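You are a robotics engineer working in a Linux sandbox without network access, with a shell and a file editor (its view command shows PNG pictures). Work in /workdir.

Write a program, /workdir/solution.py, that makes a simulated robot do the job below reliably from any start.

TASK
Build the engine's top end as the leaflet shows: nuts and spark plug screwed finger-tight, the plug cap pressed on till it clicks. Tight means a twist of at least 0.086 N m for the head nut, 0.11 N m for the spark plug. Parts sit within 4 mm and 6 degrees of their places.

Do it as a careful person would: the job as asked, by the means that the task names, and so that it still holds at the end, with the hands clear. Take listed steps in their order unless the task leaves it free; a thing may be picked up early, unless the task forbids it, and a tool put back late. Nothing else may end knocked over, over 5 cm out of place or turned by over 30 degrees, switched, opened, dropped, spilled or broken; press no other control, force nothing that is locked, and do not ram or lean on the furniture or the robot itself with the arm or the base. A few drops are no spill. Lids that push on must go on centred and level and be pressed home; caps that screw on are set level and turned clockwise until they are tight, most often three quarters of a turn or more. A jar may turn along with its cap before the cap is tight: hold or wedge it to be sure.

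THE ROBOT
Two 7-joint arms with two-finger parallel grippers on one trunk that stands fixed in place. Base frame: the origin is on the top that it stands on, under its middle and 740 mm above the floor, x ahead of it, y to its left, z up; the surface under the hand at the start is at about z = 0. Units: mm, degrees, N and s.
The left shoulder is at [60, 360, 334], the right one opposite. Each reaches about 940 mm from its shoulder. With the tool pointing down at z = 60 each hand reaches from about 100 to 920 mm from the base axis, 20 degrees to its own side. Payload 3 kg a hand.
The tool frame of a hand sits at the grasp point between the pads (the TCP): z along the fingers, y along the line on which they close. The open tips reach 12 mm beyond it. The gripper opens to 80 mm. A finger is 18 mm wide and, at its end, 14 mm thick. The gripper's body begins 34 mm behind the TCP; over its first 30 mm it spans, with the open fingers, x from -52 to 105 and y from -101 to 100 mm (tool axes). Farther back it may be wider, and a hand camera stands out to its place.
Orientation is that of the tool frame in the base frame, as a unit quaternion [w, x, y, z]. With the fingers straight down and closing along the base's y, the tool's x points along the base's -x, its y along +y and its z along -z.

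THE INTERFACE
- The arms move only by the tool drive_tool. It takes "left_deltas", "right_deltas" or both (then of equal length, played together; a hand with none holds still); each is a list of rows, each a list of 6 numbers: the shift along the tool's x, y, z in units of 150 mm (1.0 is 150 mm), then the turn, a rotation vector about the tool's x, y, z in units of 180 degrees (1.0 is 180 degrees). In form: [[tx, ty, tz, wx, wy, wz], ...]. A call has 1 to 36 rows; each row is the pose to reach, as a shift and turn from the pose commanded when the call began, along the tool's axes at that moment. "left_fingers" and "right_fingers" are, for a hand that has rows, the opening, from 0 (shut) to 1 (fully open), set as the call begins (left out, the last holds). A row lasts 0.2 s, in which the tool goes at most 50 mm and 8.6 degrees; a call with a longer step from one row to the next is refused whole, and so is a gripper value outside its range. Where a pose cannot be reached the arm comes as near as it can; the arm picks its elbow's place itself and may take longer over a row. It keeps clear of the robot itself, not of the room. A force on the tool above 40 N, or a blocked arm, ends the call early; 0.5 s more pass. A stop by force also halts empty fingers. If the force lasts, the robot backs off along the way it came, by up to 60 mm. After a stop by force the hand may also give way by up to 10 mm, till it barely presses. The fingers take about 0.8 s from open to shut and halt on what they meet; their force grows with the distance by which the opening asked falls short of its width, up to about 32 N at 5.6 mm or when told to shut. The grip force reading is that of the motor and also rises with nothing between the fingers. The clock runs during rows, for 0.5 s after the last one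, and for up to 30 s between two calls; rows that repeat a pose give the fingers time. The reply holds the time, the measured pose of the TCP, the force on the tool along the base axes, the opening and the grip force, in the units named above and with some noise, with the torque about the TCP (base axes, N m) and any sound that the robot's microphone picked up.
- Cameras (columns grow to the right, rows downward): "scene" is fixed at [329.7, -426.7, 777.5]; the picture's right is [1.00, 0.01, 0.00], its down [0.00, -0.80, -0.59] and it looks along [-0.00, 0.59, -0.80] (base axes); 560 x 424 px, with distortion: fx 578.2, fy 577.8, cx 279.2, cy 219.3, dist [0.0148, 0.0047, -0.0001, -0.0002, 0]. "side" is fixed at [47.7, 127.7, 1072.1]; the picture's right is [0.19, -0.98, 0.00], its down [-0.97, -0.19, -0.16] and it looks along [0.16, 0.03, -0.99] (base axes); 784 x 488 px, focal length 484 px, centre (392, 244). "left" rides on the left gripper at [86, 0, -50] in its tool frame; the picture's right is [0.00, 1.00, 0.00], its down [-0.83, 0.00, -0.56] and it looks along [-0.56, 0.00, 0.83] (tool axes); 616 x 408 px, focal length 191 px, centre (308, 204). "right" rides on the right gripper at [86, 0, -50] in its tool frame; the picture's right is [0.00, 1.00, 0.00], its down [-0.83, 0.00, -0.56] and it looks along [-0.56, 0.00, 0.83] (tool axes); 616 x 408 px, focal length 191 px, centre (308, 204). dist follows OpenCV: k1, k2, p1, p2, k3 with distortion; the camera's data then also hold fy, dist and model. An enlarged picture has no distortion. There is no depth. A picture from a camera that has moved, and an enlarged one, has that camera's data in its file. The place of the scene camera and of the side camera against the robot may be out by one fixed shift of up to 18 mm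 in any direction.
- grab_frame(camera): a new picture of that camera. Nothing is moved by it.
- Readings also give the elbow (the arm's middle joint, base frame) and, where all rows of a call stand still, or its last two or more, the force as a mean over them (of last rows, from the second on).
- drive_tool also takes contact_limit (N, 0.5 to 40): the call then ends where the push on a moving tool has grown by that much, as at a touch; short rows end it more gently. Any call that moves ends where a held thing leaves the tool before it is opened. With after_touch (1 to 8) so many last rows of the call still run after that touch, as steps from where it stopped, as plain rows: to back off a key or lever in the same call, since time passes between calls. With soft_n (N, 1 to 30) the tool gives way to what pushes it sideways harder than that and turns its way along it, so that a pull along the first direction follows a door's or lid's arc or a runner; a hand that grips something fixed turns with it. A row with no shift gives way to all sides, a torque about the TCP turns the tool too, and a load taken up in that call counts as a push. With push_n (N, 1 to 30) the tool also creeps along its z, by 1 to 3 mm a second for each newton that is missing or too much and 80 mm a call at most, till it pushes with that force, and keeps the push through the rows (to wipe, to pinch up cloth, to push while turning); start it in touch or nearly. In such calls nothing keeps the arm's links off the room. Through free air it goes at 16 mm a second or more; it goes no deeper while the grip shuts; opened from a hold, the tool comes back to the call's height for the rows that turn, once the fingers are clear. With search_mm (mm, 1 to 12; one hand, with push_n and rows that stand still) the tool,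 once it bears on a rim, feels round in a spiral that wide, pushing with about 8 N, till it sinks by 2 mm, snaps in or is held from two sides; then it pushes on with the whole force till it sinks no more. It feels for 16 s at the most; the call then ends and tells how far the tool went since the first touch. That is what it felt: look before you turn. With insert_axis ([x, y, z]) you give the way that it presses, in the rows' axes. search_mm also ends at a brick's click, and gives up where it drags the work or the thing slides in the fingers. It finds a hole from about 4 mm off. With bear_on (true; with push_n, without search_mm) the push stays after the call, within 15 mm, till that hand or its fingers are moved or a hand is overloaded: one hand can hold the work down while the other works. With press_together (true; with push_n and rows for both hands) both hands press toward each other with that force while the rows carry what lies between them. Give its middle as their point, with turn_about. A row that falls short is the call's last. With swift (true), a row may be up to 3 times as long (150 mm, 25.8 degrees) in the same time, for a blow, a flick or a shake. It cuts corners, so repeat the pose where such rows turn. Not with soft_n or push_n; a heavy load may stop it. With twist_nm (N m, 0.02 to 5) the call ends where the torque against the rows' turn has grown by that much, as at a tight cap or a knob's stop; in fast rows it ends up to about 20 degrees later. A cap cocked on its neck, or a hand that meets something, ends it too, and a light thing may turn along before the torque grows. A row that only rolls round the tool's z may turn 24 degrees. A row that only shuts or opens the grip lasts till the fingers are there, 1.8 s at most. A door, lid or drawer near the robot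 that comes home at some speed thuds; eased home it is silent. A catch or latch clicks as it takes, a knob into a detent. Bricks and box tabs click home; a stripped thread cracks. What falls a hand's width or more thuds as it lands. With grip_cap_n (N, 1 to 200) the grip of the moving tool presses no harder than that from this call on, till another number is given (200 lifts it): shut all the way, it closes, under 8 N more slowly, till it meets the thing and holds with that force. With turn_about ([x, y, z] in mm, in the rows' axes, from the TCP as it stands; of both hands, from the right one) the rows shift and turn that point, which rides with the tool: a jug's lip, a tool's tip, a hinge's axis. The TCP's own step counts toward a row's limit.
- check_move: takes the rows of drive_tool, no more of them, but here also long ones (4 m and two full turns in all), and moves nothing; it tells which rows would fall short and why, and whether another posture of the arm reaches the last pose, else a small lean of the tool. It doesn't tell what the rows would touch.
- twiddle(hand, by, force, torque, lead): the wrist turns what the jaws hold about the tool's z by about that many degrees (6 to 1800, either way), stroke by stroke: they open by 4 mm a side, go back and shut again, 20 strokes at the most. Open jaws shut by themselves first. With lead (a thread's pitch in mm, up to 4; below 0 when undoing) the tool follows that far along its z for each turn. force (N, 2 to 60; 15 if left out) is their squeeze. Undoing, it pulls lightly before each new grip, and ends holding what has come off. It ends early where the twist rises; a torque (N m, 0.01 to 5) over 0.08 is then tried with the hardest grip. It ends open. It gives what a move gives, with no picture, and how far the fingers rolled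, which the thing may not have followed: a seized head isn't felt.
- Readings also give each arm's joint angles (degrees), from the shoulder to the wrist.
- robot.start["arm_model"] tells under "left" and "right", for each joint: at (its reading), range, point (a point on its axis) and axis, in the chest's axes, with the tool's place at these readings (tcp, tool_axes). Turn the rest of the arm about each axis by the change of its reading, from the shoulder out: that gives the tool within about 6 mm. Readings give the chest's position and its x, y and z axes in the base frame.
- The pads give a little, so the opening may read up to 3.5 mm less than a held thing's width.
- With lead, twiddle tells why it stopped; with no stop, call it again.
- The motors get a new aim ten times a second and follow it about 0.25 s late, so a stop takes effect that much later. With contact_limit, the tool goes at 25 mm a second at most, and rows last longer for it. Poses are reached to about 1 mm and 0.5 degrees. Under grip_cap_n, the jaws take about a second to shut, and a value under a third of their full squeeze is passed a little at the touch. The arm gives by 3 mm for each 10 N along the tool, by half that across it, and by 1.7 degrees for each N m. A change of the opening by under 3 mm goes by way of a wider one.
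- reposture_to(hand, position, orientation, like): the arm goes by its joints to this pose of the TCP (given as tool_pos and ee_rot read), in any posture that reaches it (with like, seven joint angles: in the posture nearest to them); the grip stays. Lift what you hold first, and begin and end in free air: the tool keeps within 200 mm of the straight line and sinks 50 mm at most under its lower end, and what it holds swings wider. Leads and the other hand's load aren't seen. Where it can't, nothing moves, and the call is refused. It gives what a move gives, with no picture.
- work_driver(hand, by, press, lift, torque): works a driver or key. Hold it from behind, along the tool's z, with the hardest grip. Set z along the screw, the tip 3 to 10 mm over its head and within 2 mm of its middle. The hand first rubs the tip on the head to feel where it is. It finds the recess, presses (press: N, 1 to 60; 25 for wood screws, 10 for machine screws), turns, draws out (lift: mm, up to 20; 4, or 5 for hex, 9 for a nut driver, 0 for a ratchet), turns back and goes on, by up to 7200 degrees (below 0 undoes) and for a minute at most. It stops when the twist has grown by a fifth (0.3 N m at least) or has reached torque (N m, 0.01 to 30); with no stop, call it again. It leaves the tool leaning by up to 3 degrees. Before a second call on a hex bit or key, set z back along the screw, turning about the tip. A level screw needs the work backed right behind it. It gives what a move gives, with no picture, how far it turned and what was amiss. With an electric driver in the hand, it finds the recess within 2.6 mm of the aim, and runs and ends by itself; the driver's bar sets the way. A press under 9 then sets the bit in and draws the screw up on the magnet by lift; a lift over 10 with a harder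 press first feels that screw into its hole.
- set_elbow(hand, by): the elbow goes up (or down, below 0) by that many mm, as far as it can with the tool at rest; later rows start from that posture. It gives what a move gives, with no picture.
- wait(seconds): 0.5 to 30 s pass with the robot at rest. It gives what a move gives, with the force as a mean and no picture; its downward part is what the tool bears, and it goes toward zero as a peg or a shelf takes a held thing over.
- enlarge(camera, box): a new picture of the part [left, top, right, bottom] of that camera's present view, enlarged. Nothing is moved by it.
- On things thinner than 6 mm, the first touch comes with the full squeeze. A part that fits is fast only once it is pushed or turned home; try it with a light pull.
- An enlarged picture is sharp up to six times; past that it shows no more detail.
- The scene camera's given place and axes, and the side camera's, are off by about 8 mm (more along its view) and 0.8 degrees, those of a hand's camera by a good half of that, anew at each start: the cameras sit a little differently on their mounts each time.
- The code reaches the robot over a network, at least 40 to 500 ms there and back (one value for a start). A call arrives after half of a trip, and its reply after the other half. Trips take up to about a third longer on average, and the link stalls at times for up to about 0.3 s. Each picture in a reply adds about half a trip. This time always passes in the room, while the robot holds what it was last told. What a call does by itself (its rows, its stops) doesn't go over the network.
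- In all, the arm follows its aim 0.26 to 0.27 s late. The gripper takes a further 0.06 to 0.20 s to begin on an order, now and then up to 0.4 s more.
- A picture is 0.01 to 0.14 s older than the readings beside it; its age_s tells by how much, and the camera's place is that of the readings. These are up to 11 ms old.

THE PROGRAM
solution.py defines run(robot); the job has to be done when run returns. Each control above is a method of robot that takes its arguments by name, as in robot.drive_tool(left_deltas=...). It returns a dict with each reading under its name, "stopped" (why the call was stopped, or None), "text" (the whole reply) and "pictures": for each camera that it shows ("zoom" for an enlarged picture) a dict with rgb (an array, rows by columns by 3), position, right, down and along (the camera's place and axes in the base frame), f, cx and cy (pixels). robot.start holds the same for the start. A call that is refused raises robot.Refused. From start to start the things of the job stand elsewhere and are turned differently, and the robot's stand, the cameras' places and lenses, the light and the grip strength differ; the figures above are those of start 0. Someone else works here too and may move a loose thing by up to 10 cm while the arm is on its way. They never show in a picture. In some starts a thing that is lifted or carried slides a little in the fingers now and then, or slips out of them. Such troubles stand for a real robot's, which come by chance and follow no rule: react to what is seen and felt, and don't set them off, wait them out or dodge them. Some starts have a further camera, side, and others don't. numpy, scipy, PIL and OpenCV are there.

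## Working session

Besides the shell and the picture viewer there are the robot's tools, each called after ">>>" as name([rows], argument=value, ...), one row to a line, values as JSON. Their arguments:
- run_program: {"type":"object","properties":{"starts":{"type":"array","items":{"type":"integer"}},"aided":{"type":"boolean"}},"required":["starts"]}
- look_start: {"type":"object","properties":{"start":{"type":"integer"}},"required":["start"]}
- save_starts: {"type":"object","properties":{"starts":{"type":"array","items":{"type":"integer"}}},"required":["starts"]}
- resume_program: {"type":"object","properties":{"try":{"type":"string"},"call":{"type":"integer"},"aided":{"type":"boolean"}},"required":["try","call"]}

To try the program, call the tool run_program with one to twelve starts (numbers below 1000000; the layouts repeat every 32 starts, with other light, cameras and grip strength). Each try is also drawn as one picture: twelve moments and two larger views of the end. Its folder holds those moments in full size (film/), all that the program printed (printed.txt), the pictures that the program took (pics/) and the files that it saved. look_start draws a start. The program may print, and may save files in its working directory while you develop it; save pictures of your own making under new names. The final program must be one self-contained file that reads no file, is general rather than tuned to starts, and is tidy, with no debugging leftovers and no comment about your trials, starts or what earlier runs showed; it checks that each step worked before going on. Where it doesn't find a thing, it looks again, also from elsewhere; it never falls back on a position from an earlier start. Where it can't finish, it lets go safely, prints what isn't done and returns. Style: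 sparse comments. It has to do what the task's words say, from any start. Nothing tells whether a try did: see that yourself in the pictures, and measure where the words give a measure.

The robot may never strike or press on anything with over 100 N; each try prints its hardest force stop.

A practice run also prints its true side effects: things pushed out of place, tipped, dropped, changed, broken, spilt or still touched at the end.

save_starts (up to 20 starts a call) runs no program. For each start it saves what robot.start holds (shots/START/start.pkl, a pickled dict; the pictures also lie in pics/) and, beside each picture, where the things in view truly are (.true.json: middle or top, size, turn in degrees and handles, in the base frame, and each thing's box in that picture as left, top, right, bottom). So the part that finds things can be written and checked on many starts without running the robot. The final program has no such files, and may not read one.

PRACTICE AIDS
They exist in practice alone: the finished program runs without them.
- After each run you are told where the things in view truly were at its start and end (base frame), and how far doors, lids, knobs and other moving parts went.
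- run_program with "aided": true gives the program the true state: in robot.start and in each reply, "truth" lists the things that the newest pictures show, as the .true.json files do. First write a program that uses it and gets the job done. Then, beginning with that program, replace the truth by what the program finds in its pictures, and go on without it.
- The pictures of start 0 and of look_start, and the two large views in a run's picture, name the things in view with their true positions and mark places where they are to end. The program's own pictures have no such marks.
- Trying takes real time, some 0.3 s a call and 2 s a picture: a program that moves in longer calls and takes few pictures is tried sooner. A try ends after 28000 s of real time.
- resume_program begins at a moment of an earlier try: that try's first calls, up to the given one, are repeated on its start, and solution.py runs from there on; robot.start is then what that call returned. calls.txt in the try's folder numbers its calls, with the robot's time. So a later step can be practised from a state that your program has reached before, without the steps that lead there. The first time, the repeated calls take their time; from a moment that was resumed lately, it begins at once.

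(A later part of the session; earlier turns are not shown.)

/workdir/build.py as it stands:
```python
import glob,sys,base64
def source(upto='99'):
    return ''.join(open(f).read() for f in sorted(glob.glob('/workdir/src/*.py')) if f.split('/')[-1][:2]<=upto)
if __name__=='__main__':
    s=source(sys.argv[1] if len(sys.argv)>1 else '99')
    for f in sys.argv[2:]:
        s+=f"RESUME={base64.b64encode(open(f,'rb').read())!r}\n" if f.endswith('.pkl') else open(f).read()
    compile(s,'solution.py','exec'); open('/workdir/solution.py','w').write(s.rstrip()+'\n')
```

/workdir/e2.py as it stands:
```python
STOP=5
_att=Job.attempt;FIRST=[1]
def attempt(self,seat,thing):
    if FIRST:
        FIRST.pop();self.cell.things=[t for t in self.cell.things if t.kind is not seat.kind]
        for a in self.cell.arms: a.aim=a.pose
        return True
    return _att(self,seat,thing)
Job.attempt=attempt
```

```bash
cd /workdir && python3 build.py 99 dbg.py c4.py e2.py runs/030_start201/ck_229_3.pkl
```

```text
(no output)
```

>>> resume_program(try="030_start201", call=269)

```text
start 201: the program ran to its end; ended at 767 s after 265 calls; force stops 0; side effects: none; picture: runs/034_start201/film.png
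truly, at the start (base frame, mm): hollow dowel middle [211.0, 43.0, 8.0], turned 48.0 degrees; hollow dowel middle [401.0, 222.0, 8.0], turned -97.0 degrees; base gasket middle [245.0, 400.0, 19.0], turned -90.0 degrees; head gasket middle [245.0, 300.0, 19.0], turned -90.0 degrees; cylinder barrel middle [363.0, 332.0, 33.0], turned -74.0 degrees; cylinder head middle [427.0, 475.0, 12.0], turned 130.0 degrees; reed valve middle [301.0, -231.0, 25.0], turned 25.0 degrees; head nut middle [259.0, -76.0, 9.0], turned -28.0 degrees; head nut middle [457.0, -105.0, 9.0], turned 150.0 degrees; head nut middle [470.0, -249.0, 9.0], turned -33.0 degrees; head nut middle [277.0, -15.0, 9.0], turned 152.0 degrees; spark plug middle [379.0, 125.0, 42.0], turned -69.0 degrees; plug cap middle [323.0, -94.0, 25.0], turned -32.0 degrees; top end leaflet middle [601.0, 160.0, 133.0], turned -83.0 degrees; damper leaflet middle [584.0, -515.0, 133.0], turned -90.0 degrees
truly, at the end (base frame, mm): base gasket middle [320.0, 154.0, 101.0], turned -91.0 degrees; head gasket middle [245.0, 300.0, 19.0], turned -90.0 degrees; cylinder barrel middle [308.0, 155.0, 135.0], turned -90.0 degrees; cylinder head middle [427.0, 475.0, 12.0], turned 130.0 degrees; reed valve middle [320.0, 70.0, 79.0], turned -90.0 degrees; head nut middle [259.0, -76.0, 9.0], turned -28.0 degrees; head nut middle [457.0, -105.0, 9.0], turned 150.0 degrees; head nut middle [470.0, -249.0, 9.0], turned -33.0 degrees; head nut middle [277.0, -15.0, 9.0], turned 152.0 degrees; spark plug middle [119.0, 135.0, 36.0], turned -118.0 degrees; plug cap middle [323.0, -94.0, 25.0], turned -32.0 degrees; top end leaflet middle [601.0, 160.0, 133.0], turned -83.0 degrees
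dev stop
built 5 troubles 0 real 525 cpu 24
```

```bash
cd /workdir; d=$(ls -d runs/* | tail -1); cut -c1-200 $d/log.txt; grep base $d/trace.txt | cut -c1-200
```

```text
[229 417s p0] checkpoint 3
[229 417s p0] ===== base gasket real 3 cpu 1 mem 97
[231 419s p1] inspect base gasket [0.4  0.06 0.02] [0. 0. 5.] 1.96 [1.66 1.68 1.7  1.68 1.74 1.76 1.96 1.85 1.9  1.86 1.87 1.84]
[231 419s p1] smooth right [-0.   -0.87 -0.5 ] 104.36
[255 460s p1] caught 0 12.71 [-0.26 -0.1  -3.29] [-0.12 -1.05  5.05]
[293 493s p1] fed 27 4.35 [  1.39  -1.69 -11.65] [0.48 0.45 5.95]
[302 509s p2] inspect base gasket [0.21 0.08 0.12] [0. 0. 9.] 2.03 [0.48 0.55 0.82 0.86 1.01 1.1  1.42 1.6  1.92 2.02 2.03 2.02]
[302 509s p2] smooth right [-0.   -0.87 -0.5 ] 108.36
[317 531s p2] caught 0 12.76 [ 0.42  0.48 -3.6 ] [-0.07 -1.12  5.05]
[355 564s p2] fed 25 4.33 [  0.95   1.94 -12.03] [-1.17 -1.42  8.05]
[363 576s p3] inspect base gasket [ 0.22 -0.03  0.01] [0. 0. 6.] 1.87 [0.85 0.97 1.14 1.34 1.56 1.57 1.74 1.87 1.75 1.74 1.65 1.57]
[363 576s p3] smooth left [ 0.87 -0.   -0.5 ] 105.36
[371 590s p3] REFUSED reposture_to was refused: it found no way there; nothing moved {'position': array([334.13, 266.84, 767.7 ]), 'like': array([  8.28, -56.41,  18.57, 121.13, -41.41,  73.71, -47.47
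[373 593s p3] astray from the route [ 34.7 -50.3  10.7 118.8 -57.8  88.5 -37.3] [ -14.56  -79.02   55.52  163.39 -124.22  -28.66 -182.  ]
[374 593s p3] REFUSED reposture_to was refused: it found no way there; nothing moved {'position': array([299.24,  47.43, 702.9 ]), 'like': array([  10.07,  -64.66,   33.11,  141.1 ,  -91.01,   29.92, 
[375 593s p3] REFUSED reposture_to was refused: it found no way there; nothing moved {'position': array([312.01, 164.36, 795.67]), 'like': array([ 22.39, -57.48,  21.91, 129.95, -74.41,  59.21, -73.47
[378 598s p3] astray from the route [  25.1  -57.    28.3  141.5  -97.7   43.1 -111.1] [ -14.56  -79.02   55.52  163.39 -124.22  -28.66 -182.  ]
[392 617s p3] caught 0 10.08 [ 0.77  0.27 -5.92] [ 0.67 -0.65  7.83]
[424 645s p3] fed 15 4.65 [  2.21  -1.24 -11.35] [-0.73  0.05  8.53]
[433 661s p4] inspect base gasket [ 0.03 -0.04 -0.02] [ 0.  0. -1.] 2.14 [2.14 1.96 2.11 2.07 1.86 1.93 1.85 1.74 1.67 1.64 1.62 1.46]
[433 661s p4] truth []
[433 661s p4] checkpoint 4
[433 661s p4] ===== barrel real 374 cpu 11 mem 124
[433 661s p4] take barrel right 0.00 [ 0.  0. 68.] 80 [ 53.97 180.82   0.01] 0.00
[448 700s p5] confirm barrel [0.92 0.92] [0.18 1.01 0.59]
[451 704s p6] confirm barrel [0.75] [ 0.07 -0.34  0.61]
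[453 707s p6] gripped 65.50 [-0.57 -0.22  1.55] [-0.04  0.39 68.24]
[461 718s p7] in hand [ 0.47 -0.16 -0.02] [ 0.02  0.26 -0.12] 0.97 65.50
[461 718s p7] host [ 0.04 -0.11 -0.03] 0.64 [0. 0. 0.]
[486 752s p7] fed 0 0.37 [   0.37   -0.01 -104.13] [-1.06 -0.4   6.52]
[493 762s p8] inspect barrel [-0.11 -0.22  0.11] [-0.5 -0.5 -1. ] 1.54 [ 1.54  1.53  1.45  1.19  0.62  0.22  0.05  0.02  0.01 -0.01 -0.02 -0.02]
[493 762s p8]   sits [ 0.11  0.2  -0.  ] -0.26
[493 762s p8] truth []
[493 762s p8] checkpoint 5
[493 762s p8] ===== head gasket real 522 cpu 24 mem 128
[493 762s p8] STOPPED dev stop
251 base gasket lower 1.2 0 [  1.04   0.16 110.51] 0.0 [ 1.    0.19 -0.31] [-0.32 -1.15  0.15] [-0.02  0.    0.01]
252 base gasket lower 1.2 0 [  0.91   0.39 109.58] -0.1 [ 0.9   0.39 -0.01] [ 0.28 -0.45  0.15] [0.02 0.03 0.  ]
253 base gasket lower 1.2 0 [  1.01   0.39 109.58] -0.1 [1.   0.39 1.19] [ 0.48 -0.65 -0.45] [-0.01  0.02  0.03]
254 base gasket lower 1.2 0 [  0.05   0.07 109.1 ] 0.1 [0.   0.09 1.89] [ 0.48 -0.95  2.25] [0.   0.08 0.04]
255 base gasket lower 1.2 0 [ -0.1    0.26 108.71] 0.1 [-0.1   0.29  2.69] [-0.12 -1.05  5.05] [ 0.    0.17 -0.01]
256 base gasket wipe 0.0 0 [ -0.13   0.46 108.62] -0.0 [0.45 0.48 2.91] [0.68 0.45 6.65] [-0.05  0.17  0.01]
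257 base gasket wipe 0.0 0 [  0.1   -0.34 108.61] 0.1 [0.39 0.43 2.69] [-0.32 -0.05  6.35] [-0.06  0.19 -0.01]
258 base gasket wipe 0.0 0 [  0.37  -1.14 108.61] 0.4 [-0.06 -0.39  2.57] [-0.02 -0.25  6.75] [-0.03  0.18  0.  ]
259 base gasket wipe 0.0 0 [  1.06   0.16 108.71] 0.9 [0.07 0.32 2.42] [-0.92 -0.05  6.65] [-0.03  0.19 -0.07]
260 base gasket wipe 0.0 0 [  0.66   1.06 108.71] 0.9 [-0.23  0.3   2.21] [-0.92  0.15  6.45] [-0.04  0.17 -0.02]
261 base gasket wipe 0.0 0 [  0.66   1.06 108.71] 0.9 [ 0.39 -0.23  2.06] [-0.42  0.05  5.65] [-0.04  0.2   0.03]
262 base gasket wipe 0.0 0 [ -0.6    1.16 108.61] 0.1 [-0.03 -0.12  2.07] [ 0.68 -0.15  4.85] [ 0.    0.15 -0.02]
263 base gasket lower 0.5 0 [ -0.52   1.39 108.48] 0.1 [0.07 0.08 2.47] [-0.32 -0.35  6.45] [-0.04  0.17  0.02]
264 base gasket wipe 0.0 0 [ -1.38   1.27 108.41] -0.3 [-0.    0.44  2.22] [ 0.18 -0.25  7.35] [-0.06  0.15 -0.03]
265 base gasket wipe 0.0 0 [ -1.28  -0.45 108.53] -0.7 [ 0.32 -0.5   1.87] [-0.12 -0.75  4.45] [-0.02  0.1  -0.01]
266 base gasket lower 0.5 0 [ -1.12  -0.23 108.41] -0.9 [ 0.52 -0.3   2.29] [ 0.18 -0.05  5.85] [-0.02  0.14 -0.03]
267 base gasket wipe 0.0 0 [ -0.97  -0.35 108.33] -1.2 [0.65 0.46 2.24] [1.28 0.75 5.85] [-0.03  0.14  0.02]
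268 base gasket wipe 0.0 0 [ -0.73  -1.76 108.54] -1.4 [ 0.45 -0.24  2.49] [0.98 0.05 4.35] [-0.03  0.09 -0.04]
269 base gasket lower 0.6 0 [ -0.37  -1.65 108.43] -1.2 [ 0.75 -0.14  2.94] [-0.12 -0.75  6.25] [-0.04  0.16 -0.02]
270 base gasket wipe 0.0 0 [ -0.34  -1.56 108.44] -0.8 [-0.02  0.36  2.86] [-0.02 -0.45  6.45] [-0.03  0.19  0.04]
271 base gasket wipe 0.0 0 [  0.41  -2.08 108.35] -0.4 [-0.03 -0.11  2.61] [-0.62 -0.15  5.85] [-0.03  0.13  0.03]
272 base gasket wipe 0.0 0 [  1.14  -1.54 108.51] -0.0 [-0.05  0.06  2.86] [-0.82 -0.85  5.65] [-0.02  0.22  0.  ]
273 base gasket wipe 0.0 0 [  1.78  -0.86 108.63] 0.8 [-0.04  0.13  3.07] [-2.62 -0.85  5.05] [-0.03  0.2  -0.05]
274 base gasket wipe 0.0 0 [  1.43   0.05 108.32] 1.5 [-0.64  0.23  3.09] [-3.12 -0.55  7.85] [-0.03  0.32 -0.01]
275 base gasket wipe 0.0 0 [  1.56   0.77 108.81] 1.6 [-0.43  0.08  2.97] [-2.42 -0.45  6.25] [-0.05  0.21 -0.03]
276 base gasket wipe 0.0 0 [  1.56   1.25 108.82] 1.5 [-0.14 -0.2   2.89] [-1.92 -0.35  6.65] [-0.07  0.23 -0.01]
277 base gasket wipe 0.0 0 [  1.43   1.76 108.41] 1.2 [ 0.22 -0.29  2.27] [-0.62 -0.45  6.75] [-0.03  0.21 -0.04]
278 base gasket wipe 0.0 0 [  1.26   2.04 108.53] 0.5 [ 0.9  -0.31  2.12] [-1.52 -0.05  4.65] [-0.03  0.14 -0.01]
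279 base gasket lower 0.5 0 [  1.16   2.04 108.53] 0.5 [ 1.03 -0.31  2.62] [-0.22  0.25  6.55] [-0.05  0.17 -0.02]
280 base gasket wipe 0.0 0 [  0.81   1.73 108.54] -0.1 [ 0.87 -0.56  2.44] [-0.82  0.05  5.85] [-0.03  0.18  0.02]
281 base gasket wipe 0.0 0 [  0.08   1.63 108.64] -0.9 [ 0.48 -0.32  2.59] [-0.32  0.45  6.25] [-0.01  0.14  0.02]
282 base gasket wipe 0.0 0 [ -0.24   1.34 108.54] -1.5 [ 0.97 -0.29  2.41] [0.78 0.75 5.15] [-0.01  0.16  0.  ]
283 base gasket wipe 0.0 0 [ -0.57   1.24 108.64] -1.9 [0.91 0.12 2.79] [ 0.28 -0.45  8.45] [-0.04  0.22 -0.01]
284 base gasket wipe 0.0 0 [ -0.84   1.04 108.74] -1.5 [0.98 0.37 2.07] [ 0.18 -0.35  5.45] [-0.04  0.17  0.  ]
285 base gasket wipe 0.0 0 [ -1.43  -0.18 108.65] -0.9 [ 0.36 -0.35  2.16] [ 0.08 -0.15  7.65] [-0.04  0.17  0.01]
286 base gasket wipe 0.0 0 [ -2.46  -1.9  106.17] -0.3 [-0.17 -0.69 -0.89] [ 0.58 -0.15 -0.05] [-0.05  0.01  0.02]
287 base gasket lower 1.2 0 [ -1.77  -1.55 106.43] -0.6 [ 0.53 -0.39  0.61] [-1.32  0.15 -0.15] [0.   0.01 0.01]
288 base gasket lower 1.2 0 [ -1.94  -1.58 105.45] -0.4 [ 0.33 -0.39  0.81] [-0.42 -0.25  0.25] [ 0.01 -0.02  0.02]
289 base gasket lower 1.2 0 [ -2.05  -1.19 103.86] -0.5 [0.23 0.01 0.41] [ 0.58 -0.45  0.65] [-0.03 -0.01  0.01]
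290 base gasket lower 1.2 0 [ -2.04  -0.89 102.86] -0.5 [0.23 0.31 0.61] [ 0.28  0.35 -0.35] [-0.01 -0.02 -0.01]
291 base gasket lower 1.2 0 [ -1.94  -1.07 101.44] -0.5 [0.33 0.11 0.41] [-0.22 -0.65  0.35] [0.01 0.   0.03]
292 base gasket lower 1.2 0 [ -1.75  -1.68 100.75] -0.6 [ 0.53 -0.49  0.91] [-0.92 -1.25  3.15] [-0.02 -0.03 -0.01]
293 base gasket lower 1.0 0 [ -1.69  -1.38 100.35] -0.5 [ 0.67 -0.01  1.46] [0.48 0.45 5.95] [-0.05 -0.13  0.  ]
313 base gasket lower 1.2 0 [  0.37   0.21 111.97] -0.3 [0.4  0.19 0.83] [-0.27  0.68  0.25] [ 0.01 -0.02  0.  ]
314 base gasket lower 1.2 0 [  0.47   0.11 110.27] -0.3 [0.5  0.09 0.33] [ 0.03 -0.42 -0.35] [ 0.03  0.02 -0.04]
315 base gasket lower 1.2 0 [  0.38   0.52 109.16] -0.2 [0.4  0.49 0.43] [-0.17  0.18  1.25] [-0.02  0.05  0.01]
316 base gasket lower 1.2 0 [  0.32   0.62 108.96] -0.3 [0.4  0.59 1.43] [-0.17  0.48  2.65] [-0.03  0.05 -0.02]
317 base gasket lower 1.1 0 [ -0.48   0.42 108.76] -0.3 [-0.4   0.39  2.35] [-0.07 -1.12  5.05] [-0.04  0.13  0.02]
318 base gasket wipe 0.0 0 [ -0.57   0.41 108.77] -0.2 [0.05 0.38 2.66] [ 0.03 -0.02  5.05] [-0.02  0.12 -0.01]
319 base gasket wipe 0.0 0 [ -0.21  -0.02 108.49] 0.3 [0.1  0.73 2.68] [-0.17 -1.22  5.25] [-0.01  0.13  0.03]
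320 base gasket wipe 0.0 0 [  0.42  -0.91 108.58] 0.7 [-0.16 -0.19  3.03] [-1.07 -0.22  5.65] [-0.1   0.14 -0.01]
321 base gasket wipe 0.0 0 [  0.42   0.63 108.25] 0.7 [-0.59  0.62  2.85] [-0.67  0.68  6.75] [-0.03  0.2  -0.01]
322 base gasket wipe 0.0 0 [  0.45   0.81 108.27] 0.7 [-0.43 -0.    2.6 ] [-0.67  0.48  6.35] [-0.03  0.17  0.03]
323 base gasket wipe 0.0 0 [ -0.45   1.81 108.57] 0.7 [-0.71  0.47  2.78] [0.73 0.48 8.45] [-0.07  0.23 -0.01]
324 base gasket wipe 0.0 0 [ -0.54   1.81 108.57] 0.2 [0.13 0.46 1.96] [ 0.13 -0.42  4.75] [-0.04  0.14  0.  ]
325 base gasket lower 0.5 0 [ -0.44   1.21 108.57] 0.2 [ 0.23 -0.14  2.46] [-0.67  0.18  5.45] [-0.03  0.14  0.02]
326 base gasket wipe 0.0 0 [ -1.2    1.34 108.64] -0.3 [0.1  0.44 2.75] [-1.27 -0.12  4.85] [-0.04  0.17  0.02]
327 base gasket lower 0.5 0 [ -0.88   0.71 108.67] -0.4 [ 0.4  -0.16  3.25] [-0.47 -0.62  5.65] [-0.05  0.17 -0.01]
328 base gasket wipe 0.0 0 [ -1.97   0.02 108.57] -0.9 [-0.28 -0.09  3.26] [ 0.63 -0.82  5.95] [-0.02  0.19  0.01]
329 base gasket wipe 0.0 0 [ -1.93  -0.45 108.44] -1.4 [-0.35  0.26  3.18] [-0.27 -0.22  6.25] [-0.04  0.18  0.01]
330 base gasket wipe 0.0 0 [ -1.46  -1.33 108.33] -1.5 [-0.26 -0.04  3.  ] [-0.37  0.08  5.65] [-0.02  0.11 -0.01]
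331 base gasket wipe 0.0 0 [ -0.75  -1.75 108.35] -0.9 [-0.27  0.03  3.11] [-0.57 -0.42  8.25] [-0.02  0.23  0.  ]
332 base gasket wipe 0.0 0 [  0.44  -2.06 108.54] -0.4 [ 0.06 -0.22  2.56] [ 0.13 -0.72  5.85] [-0.04  0.15  0.01]
333 base gasket wipe 0.0 0 [  1.    -1.59 108.57] 0.1 [-0.15 -0.04  2.61] [-0.97 -0.32  4.95] [-0.06  0.17  0.03]
334 base gasket lower 0.5 0 [  1.1   -1.78 108.46] 0.1 [-0.05 -0.24  3.01] [-1.57  0.68  5.05] [-0.06  0.12 -0.02]
335 base gasket wipe 0.0 0 [  1.23  -0.99 108.47] 0.6 [-0.53 -0.07  3.33] [-1.67 -0.42  8.05] [-0.06  0.22  0.  ]
336 base gasket wipe 0.0 0 [  1.27  -0.49 108.47] 1.0 [-0.74 -0.32  2.65] [-1.37  0.78  5.45] [-0.05  0.19  0.  ]
337 base gasket wipe 0.0 0 [  1.69   0.1  108.58] 1.7 [-0.18 -0.39  2.93] [-2.37  0.08  6.65] [-0.03  0.2  -0.02]
338 base gasket wipe 0.0 0 [  1.41   0.32 108.67] 1.6 [-0.33 -1.    2.81] [-1.07  0.18  5.65] [-0.09  0.2   0.  ]
339 base gasket wipe 0.0 0 [  1.29   0.89 108.48] 1.0 [ 0.16 -0.62  2.73] [-0.27 -0.72  7.35] [-0.08  0.21  0.02]
340 base gasket wipe 0.0 0 [  1.13   1.12 108.56] 0.5 [ 0.5  -0.84  2.38] [-0.27  0.18  5.95] [-0.09  0.16  0.02]
341 base gasket wipe 0.0 0 [  0.6    2.42 108.66] 0.1 [0.35 0.49 2.5 ] [0.33 0.28 5.35] [-0.03  0.21 -0.02]
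342 base gasket wipe 0.0 0 [ -0.12   2.34 108.34] -0.6 [ 0.56 -0.01  2.41] [ 0.53 -0.02  7.65] [-0.08  0.19  0.  ]
343 base gasket wipe 0.0 0 [ -1.05   2.35 108.64] -1.1 [0.17 0.33 2.16] [ 0.23 -0.12  4.95] [-0.05  0.17  0.01]
344 base gasket lower 0.5 0 [ -1.05   2.35 108.64] -1.1 [0.17 0.33 2.66] [-0.57  0.08  5.85] [-0.03  0.15  0.02]
345 base gasket wipe 0.0 0 [ -2.35   1.24 108.45] -1.6 [-0.36 -0.33  2.51] [-0.37  0.18  4.75] [-0.05  0.17 -0.02]
346 base gasket lower 0.5 0 [ -2.34   1.55 108.34] -1.6 [-0.36 -0.03  2.91] [0.33 0.18 7.25] [-0.02  0.19  0.  ]
347 base gasket wipe 0.0 0 [ -2.67  -0.25 105.74] -1.2 [ 0.02 -0.7  -0.1 ] [ 0.63 -0.12 -0.35] [ 0.03  0.03 -0.02]
348 base gasket lower 1.2 0 [ -2.64  -0.33 104.83] -1.2 [ 0.02 -0.8   0.2 ] [0.13 1.28 0.15] [ 0.01  0.02 -0.05]
349 base gasket lower 1.2 0 [ -2.64  -0.33 103.63] -1.2 [ 0.02 -0.8   0.2 ] [-0.17 -0.32  0.05] [-0.03  0.01 -0.01]
350 base gasket lower 1.2 0 [ -2.54  -0.23 102.83] -1.2 [ 0.12 -0.7   0.6 ] [ 0.43  0.18 -0.35] [ 0.    0.   -0.05]
351 base gasket lower 1.2 0 [ -2.54  -0.13 101.33] -1.2 [ 0.12 -0.6   0.3 ] [-0.57  0.48 -0.95] [ 0.01 -0.03 -0.02]
352 base gasket lower 1.2 0 [ -2.18  -0.24 100.83] -1.1 [ 0.42 -0.7   1.  ] [0.63 0.18 1.05] [-0.01 -0.07  0.  ]
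353 base gasket lower 1.2 0 [ -2.19  -0.12 100.62] -1.1 [ 0.42 -0.6   2.  ] [ 0.23 -0.92  1.95] [-0.03 -0.05  0.02]
354 base gasket lower 1.2 0 [ -1.99   0.26 100.33] -1.2 [ 0.62 -0.2   2.9 ] [-0.67  0.38  4.55] [ 0.02 -0.09 -0.01]
355 base gasket lower 0.5 0 [ -1.94   0.96 100.33] -1.1 [0.62 0.5  3.4 ] [-1.17 -1.42  8.05] [-0.09 -0.17  0.02]
386 base gasket lower 1.2 0 [  0.63   0.68 110.65] 0.1 [ 0.63  0.63 -0.15] [ 0.07 -0.25 -0.47] [0.   0.   0.03]
387 base gasket lower 1.2 0 [  0.33   0.78 109.65] 0.1 [0.33 0.73 0.05] [-0.43 -0.35 -0.67] [ 0.    0.03 -0.01]
388 base gasket lower 1.2 0 [  0.43   0.58 108.55] 0.1 [0.43 0.53 0.15] [ 0.37 -0.25  0.13] [ 0.    0.   -0.01]
389 base gasket lower 1.2 0 [  0.13   0.68 107.75] 0.1 [0.13 0.63 0.55] [-0.23 -0.35  0.43] [0.05 0.01 0.02]
390 base gasket lower 1.2 0 [  0.43   0.67 106.55] -0.0 [0.43 0.63 0.55] [-0.43  0.15  0.83] [0. 0. 0.]
391 base gasket lower 1.2 0 [  0.63   0.63 106.35] -0.1 [0.63 0.63 1.55] [0.37 0.75 3.43] [0.03 0.   0.02]
392 base gasket lower 0.9 0 [  0.77   0.27 106.08] -0.0 [0.73 0.23 2.1 ] [ 0.67 -0.65  7.83] [ 0.03 -0.05  0.02]
393 base gasket wipe 0.0 0 [  0.06   0.12 106.27] -0.2 [0.43 0.09 1.69] [0.57 0.25 4.33] [ 0.01 -0.05 -0.01]
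394 base gasket lower 0.6 0 [ -0.04  -0.28 106.27] -0.2 [ 0.33 -0.31  2.25] [0.87 1.15 7.63] [ 0.02 -0.09  0.  ]
395 base gasket wipe 0.0 0 [  1.    -0.73 106.21] 0.4 [ 1.15 -0.06  1.61] [0.57 3.25 7.13] [ 0.11 -0.07  0.  ]
396 base gasket wipe 0.0 0 [  1.5   -0.63 106.31] 0.4 [0.82 0.1  1.33] [ 0.87 -0.15  3.73] [ 0.05 -0.01 -0.02]
397 base gasket lower 0.8 0 [  1.3   -0.67 106.21] 0.2 [0.62 0.1  1.99] [0.87 1.05 7.73] [ 0.02 -0.06  0.02]
398 base gasket wipe 0.0 0 [  1.23  -0.47 106.35] 0.8 [ 0.13 -0.44  1.61] [-0.03  0.35  4.23] [ 0.   -0.08  0.  ]
399 base gasket lower 0.6 0 [  1.53  -0.27 106.35] 0.8 [ 0.43 -0.24  2.2 ] [ 0.67 -0.75  2.73] [ 0.03 -0.04 -0.03]
400 base gasket lower 1.1 0 [  2.1   -0.47 105.91] 0.8 [ 0.93 -0.44  2.79] [ 1.47 -0.45 11.13] [ 0.03 -0.08  0.  ]
401 base gasket wipe 0.0 0 [  2.03   0.33 106.05] 0.8 [ 0.75 -0.08  1.28] [0.87 0.25 3.53] [ 0.01 -0.02 -0.03]
402 base gasket lower 0.8 0 [  2.75  -0.27 105.97] 0.8 [ 1.45 -0.68  2.  ] [ 0.97 -0.75  5.93] [ 0.04 -0.02 -0.04]
403 base gasket wipe 0.0 0 [  2.35  -0.07 105.97] 0.8 [ 0.59 -0.5   2.03] [0.67 0.05 7.73] [ 0.04 -0.05  0.  ]
404 base gasket wipe 0.0 0 [  1.6    0.63 106.11] 0.2 [0.26 0.12 1.55] [ 0.67 -1.35  4.53] [ 0.01 -0.04 -0.02]
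405 base gasket lower 0.5 0 [  1.5    0.63 106.11] 0.2 [0.06 0.33 2.05] [ 0.67 -0.05  4.73] [ 0.01 -0.06  0.01]
406 base gasket lower 0.5 0 [  2.14   0.39 105.94] 0.2 [0.66 0.13 2.35] [0.47 0.15 6.93] [ 0.   -0.06 -0.01]
407 base gasket wipe 0.0 0 [  1.9    0.09 105.91] -0.2 [ 0.88 -0.51  2.04] [1.17 0.65 8.13] [ 0.01 -0.08  0.02]
408 base gasket wipe 0.0 0 [  1.44  -0.07 106.04] -0.9 [ 0.63 -0.16  1.43] [-0.83  0.45  5.23] [ 0.   -0.02 -0.02]
409 base gasket wipe 0.0 0 [  0.73  -0.27 106.15] -1.3 [0.46 0.07 1.89] [ 0.47 -0.35  4.83] [ 0.02 -0.04 -0.01]
410 base gasket lower 0.5 0 [  0.73  -0.27 106.15] -1.3 [0.46 0.07 2.39] [0.57 0.35 4.53] [ 0.07  0.01 -0.01]
411 base gasket lower 0.5 0 [  1.25  -0.47 105.97] -1.3 [ 0.96 -0.13  2.69] [ 1.37 -0.05  8.03] [ 0.01 -0.09 -0.01]
412 base gasket wipe 0.0 0 [  1.25  -0.47 105.97] -1.3 [1.07 0.46 2.01] [ 1.27 -0.75  7.53] [ 0.02 -0.06  0.  ]
413 base gasket wipe 0.0 0 [  0.7   -0.47 106.11] -0.9 [0.27 0.76 1.6 ] [0.67 0.55 4.63] [ 0.01 -0.05  0.02]
414 base gasket lower 0.5 0 [  1.4   -0.77 106.01] -0.9 [0.97 0.46 2.  ] [1.27 1.45 6.93] [ 0.01 -0.09 -0.02]
415 base gasket wipe 0.0 0 [  1.16  -0.82 105.97] -0.3 [0.46 0.86 1.69] [1.47 3.95 8.13] [ 0.08 -0.09  0.03]
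416 base gasket wipe 0.0 0 [  1.87  -0.83 106.08] 0.3 [0.51 0.68 1.08] [0.87 2.45 4.93] [ 0.05 -0.07  0.01]
417 base gasket lower 0.5 0 [  1.5   -1.49 106.11] 0.0 [-0.02 -0.29  1.58] [ 0.57 -0.65  4.03] [ 0.02  0.   -0.08]
418 base gasket lower 0.7 0 [  1.9   -1.89 106.01] 0.0 [ 0.38 -0.69  2.14] [-0.33  0.05  7.03] [ 0.09 -0.04  0.05]
419 base gasket wipe 0.0 0 [  0.86  -1.17 104.79] 0.7 [-0.97 -0.26  0.69] [ 0.57 -0.45 -0.57] [-0.03  0.02 -0.01]
420 base gasket lower 1.2 0 [  1.86  -0.97 103.69] 0.7 [ 0.03 -0.06  0.79] [-0.13  0.95 -0.07] [-0.02  0.01 -0.01]
421 base gasket lower 1.2 0 [  2.06  -0.87 102.79] 0.7 [0.23 0.04 1.09] [-0.13 -0.65  0.33] [ 0.   -0.04 -0.02]
422 base gasket lower 1.2 0 [  1.96  -0.87 101.09] 0.7 [0.13 0.04 0.59] [-0.03 -0.15 -0.67] [ 0.02  0.01 -0.01]
423 base gasket lower 1.2 0 [  2.    -1.11 100.73] 0.6 [ 0.13 -0.16  1.39] [-0.03 -0.15  4.33] [-0.03 -0.05 -0.01]
424 base gasket lower 0.6 0 [  2.23  -1.21 100.65] 0.6 [ 0.33 -0.26  1.85] [-0.73  0.05  8.53] [ 0.02 -0.04  0.  ]
```

```bash
cd /workdir; ls src; wc -l src/*; cat src/80_grip*
```

```text
10_geom.py
20_kin.py
30_room.py
40_arm.py
50_shape.py
55_parts.py
60_view.py
70_cell.py
75_find.py
80_grip.py
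85_hands.py
90_job.py
95_run.py
    92 src/10_geom.py
    81 src/20_kin.py
    75 src/30_room.py
   210 src/40_arm.py
    91 src/50_shape.py
   157 src/55_parts.py
   254 src/60_view.py
   191 src/70_cell.py
   261 src/75_find.py
   168 src/80_grip.py
   233 src/85_hands.py
   325 src/90_job.py
    13 src/95_run.py
  2151 total
HOVER = 70.0
ANY, SQUARE = range(0, 360, 30), range(0, 360, 90)


class Grip:
    """A way to hold a thing: the tool's pose in the thing's frame, and the width between the fingers."""

    def __init__(self, pose, width, opening):
        self.pose, self.width, self.opening = pose, width, opening


class Planner:
    """Chooses the arm and the grip with which a thing is taken and put elsewhere."""

    def __init__(self, cell):
        self.cell = cell
        self.barred = []

    def allowed(self, arm, tool):
        return not any(arm is other and norm(tool.p - pose.p) < 25 and norm(rotvec(tool.R.T @ pose.R)) < 25 for other, pose in self.barred)

    def round_about(self, thing):
        room = self.cell.solids((thing, "bench")) + [s for arm in self.cell.arms for s in arm.base]
        return [s for s in room if s.distance(thing.middle) < 350]

    @staticmethod
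    def hand_room(room, way, opening):
        tips = gap(room, np.array([p.at(finger_skin(opening)) for p in way]), most=20).min() + 1
        return min(tips, gap(room, np.array([p.at(HAND_SKIN) for p in way]), most=20).min()) if tips > 0 else tips

    def grips(self, thing, lean, scant):
        """The grips of this lean, either way, that leave the hand room, each with a penalty, best first."""
        kind, found = thing.kind, []
        room = self.round_about(thing)
        lowest = min(1.5, thing.pose.at(kind.corners)[:, 2].max() - 3)
        for hold in kind.scant_holds if scant else kind.holds:
            for yaw, signed in itertools.product(hold.yaws, {lean, -lean}):
                tool = thing.pose @ hand_pose(hold.point, yaw, signed) @ Pose(hold.offset)
                slant = (tool @ Pose(R=DOWN)).tilt
                if slant > 82 or abs(tool.R[2, 1]) > 0.1 + 0.4 * (lean == 0):
                    continue
                for opening in (min(80, hold.width + 14), hold.width + 7):
                    tool += Z * max(0, max(lowest, 0) - tool.at(finger_skin(opening))[:, 2].min())
                    hull = tool.at(HAND_HULL)
                    if hull[:, 2].min() < 4 or gap(room, hull, most=5) < 2 or gap(HAND, tool.local(thing.pose.at(kind.skin)), most=5) < 1:
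                        break
                    clear = self.hand_room(room, [tool + Z * h for h in (0, 15, 40, HOVER)], opening)
                    if clear > 2:
                        penalty = hold.penalty + 1.5 * lean + slant + 300 / clear - 15 + 30 * (opening < hold.width + 10)
                        found.append((penalty, Grip(thing.pose.inv @ tool, hold.width, opening)))
                        break
        return sorted(found, key=lambda f: f[0])

    def placing(self, arm, thing, grip, goals, memo):
        """The best of some goals, each a penalty and a thing's poses from first to last, for a grip: (cost, goal) or None."""
        best = None
        shell = np.vstack([HAND_SKIN, finger_skin(min(80, grip.width + 8))])
        for penalty, goal in goals:
            if best and penalty + 60 > best[0]:
                break
            tools = [p @ grip.pose for p in goal]
            key = (arm.side, *(tools[-1].p / 3).round(), *(tools[-1].R * 8).round().ravel())
            if key not in memo:
                way = [tools[0].toward(tools[-1], k) for k in (0, 0.5, 0.8, 1)]
                clear = arm.hand_gap(way, shell, (thing, "bench"), False).min()
                free = clear > 0.5 and tools[-1].at(HAND_HULL)[:, 2].min() > 4 and tools[-1].at(shell)[:, 2].min() > -1
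                plan = free and self.cell.plan(arm, tools, grip.pose.local(thing.kind.skin))
                memo[key] = plan and plan[0] + 4 * max(0, 10 - clear)
            if memo[key] and (best is None or memo[key] + penalty < best[0]):
                best = memo[key] + penalty, goal
        return best

    def choose(self, thing, goals, most_lean=180, arms=None, scant=False):
        """The best (arm, grip, goal) for taking a thing to one of some goals, or None."""
        options, memo = [], {}
        for lean in range(0, most_lean + 1, 5 if scant else 10):
            for penalty, grip in self.grips(thing, lean, scant):
                if options and (penalty > min(o[1] for o in options) + 25 or len(options) > 15):
                    break
                tool = thing.pose @ grip.pose
                for arm in arms or self.cell.ready:
                    taking = self.allowed(arm, tool) and self.cell.plan(arm, [tool + Z * HOVER, tool])
                    placing = taking and self.placing(arm, thing, grip, goals, memo)
                    if placing:
                        options.append((penalty + taking[0] + placing[0], penalty, arm, grip, placing[1]))
            if options and min(o[1] for o in options) < 3.5 * lean + 50:
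                break
        return min(options, key=lambda o: o[0])[2:] if options else None

    def clearings(self, thing, rest=Pose()):
        """Goals that set a thing down on the emptiest places of the bench."""
        cell = self.cell
        spots = cell.engine.at(grid((-240, 160), (-380, 330), 20))
        room = cell.solids(("bench", thing)) + [s for arm in cell.arms for s in arm.base]
        tall = [s for s in room if s.distance(s.pose.p * vec(1, 1, 0) + 65 * Z) < 25 or s.pose.p[2] > 65]
        if thing.kind.top > 40:
            tall += [post(5, 0, 70, *other.middle[:2]) for other in cell.things if other is not thing]
        clear = gap(room, spots[:, None] + 10 * Z, most=150) - thing.kind.size / 2
        far = norm(spots - thing.middle, axis=1)
        cost = 3 * np.maximum(45 - clear, 0) + 150 - gap(tall, spots[:, None] + 50 * Z, most=150) + 0.05 * far
        cost[(clear < 15) | (far < 40)] = np.inf
        goals = []
        while len(goals) < 60 and np.isfinite(cost.min()):
            spot, penalty = spots[cost.argmin()], cost.min()
            goals += [(penalty, [upright(spot + Z * h, yaw) @ rest for h in (40, 0)]) for yaw in ANY]
            cost[norm(spots - spot, axis=1) < 110] = np.inf
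        return goals

    def removal(self, thing, scant=False):
        """How to stand a thing on a free place or, if that takes too much of a turn, to lay it there."""
        rest = thing.kind.laid(turn(Y, 90)) if thing.pose.tilt > 135 else Pose()
        choice = self.choose(thing, self.clearings(thing, rest), scant=scant)
        if not choice and 60 < thing.pose.tilt <= 135:
            choice = self.choose(thing, self.clearings(thing, thing.kind.laid(thing.pose.R)), scant=scant)
        return choice

    def liftable(self, thing, slant=80, scant=False):
        return bool(self.choose(thing, [(0, [thing.pose + Z * HOVER] * 2)], int(thing.pose.tilt + slant), scant=scant))

    def blockers(self, thing):
        """The loose things that keep the hands from a thing."""
        cell = self.cell
        others = sorted((t for t in cell.things if t is not thing), key=lambda t: norm(t.middle - thing.middle))
        near = [t for t in others if norm(t.middle - thing.middle) < 250]

        def free_without(gone):
            with cell.supposing([t for t in cell.things if t not in gone]):
                return self.liftable(thing) or self.liftable(thing, scant=True)

        if not free_without(near):
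            return []
        for other in near[::-1]:
            if free_without([t for t in near if t is not other]):
                near.remove(other)
        return near

    def dragging(self, thing):
        """How to draw a thing, with the fingertips on top of it, to where it can be gripped: (arm, tool, shift) or None."""
        cell, room = self.cell, self.round_about(thing)
        skin = thing.pose.at(thing.kind.skin)
        top = np.r_[thing.middle[:2], skin[:, 2].max() + 12]
        for length, bearing in itertools.product((35, 60, 85, 110), ANY):
            shift = turn(Z, bearing) @ X * length
            if gap(room, skin + Z + np.linspace(0.15, 1, 7)[:, None, None] * shift).min() < min(5, gap(room, skin + Z)):
                continue
            with cell.supposing([t for t in cell.things if t is not thing]):
                if not self.liftable(Thing(thing.kind, thing.pose + 0.8 * shift), 20):
                    continue
            for lean, yaw, arm in itertools.product((0, 15, -15, 30, -30), range(0, 360, 15), cell.ready):
                tool = hand_pose(top, yaw, lean)
                way = [tool + Z * HOVER, tool, tool + shift / 2, tool + shift, tool + shift + Z * HOVER]
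                if self.allowed(arm, tool) and self.hand_room(room, way, 0) > 6 and cell.plan(arm, way):
                    return arm, tool, shift
        return None

    def pressing(self, gasket):
        """How to bear on a seated gasket's rim, past the studs, with both fingertips: (arm, tool) or None."""
        room = self.round_about(gasket)
        for yaws, (lean, back) in itertools.product(((90, 270, 0), (180,)), ((60, 13), (70, 7), (50, 20), (40, 27))):
            for yaw, flip, arm in itertools.product(yaws, (0, 180), self.cell.ready):
                tool = gasket.pose @ upright((0, 0, 0), yaw) @ hand_pose((-back, 0, 0), 0, -lean) @ upright((0, 0, 0), flip)
                tool += Z * (gasket.pose.p[2] + gasket.kind.top - tool.at(finger_skin(0))[:, 2].min())
                way = [tool + Z * h for h in (HOVER, 40, 20, 0)]
                if self.allowed(arm, tool) and self.hand_room(room, way, 70) > 2 and self.cell.plan(arm, way[::3]):
                    return arm, tool
        return None
```

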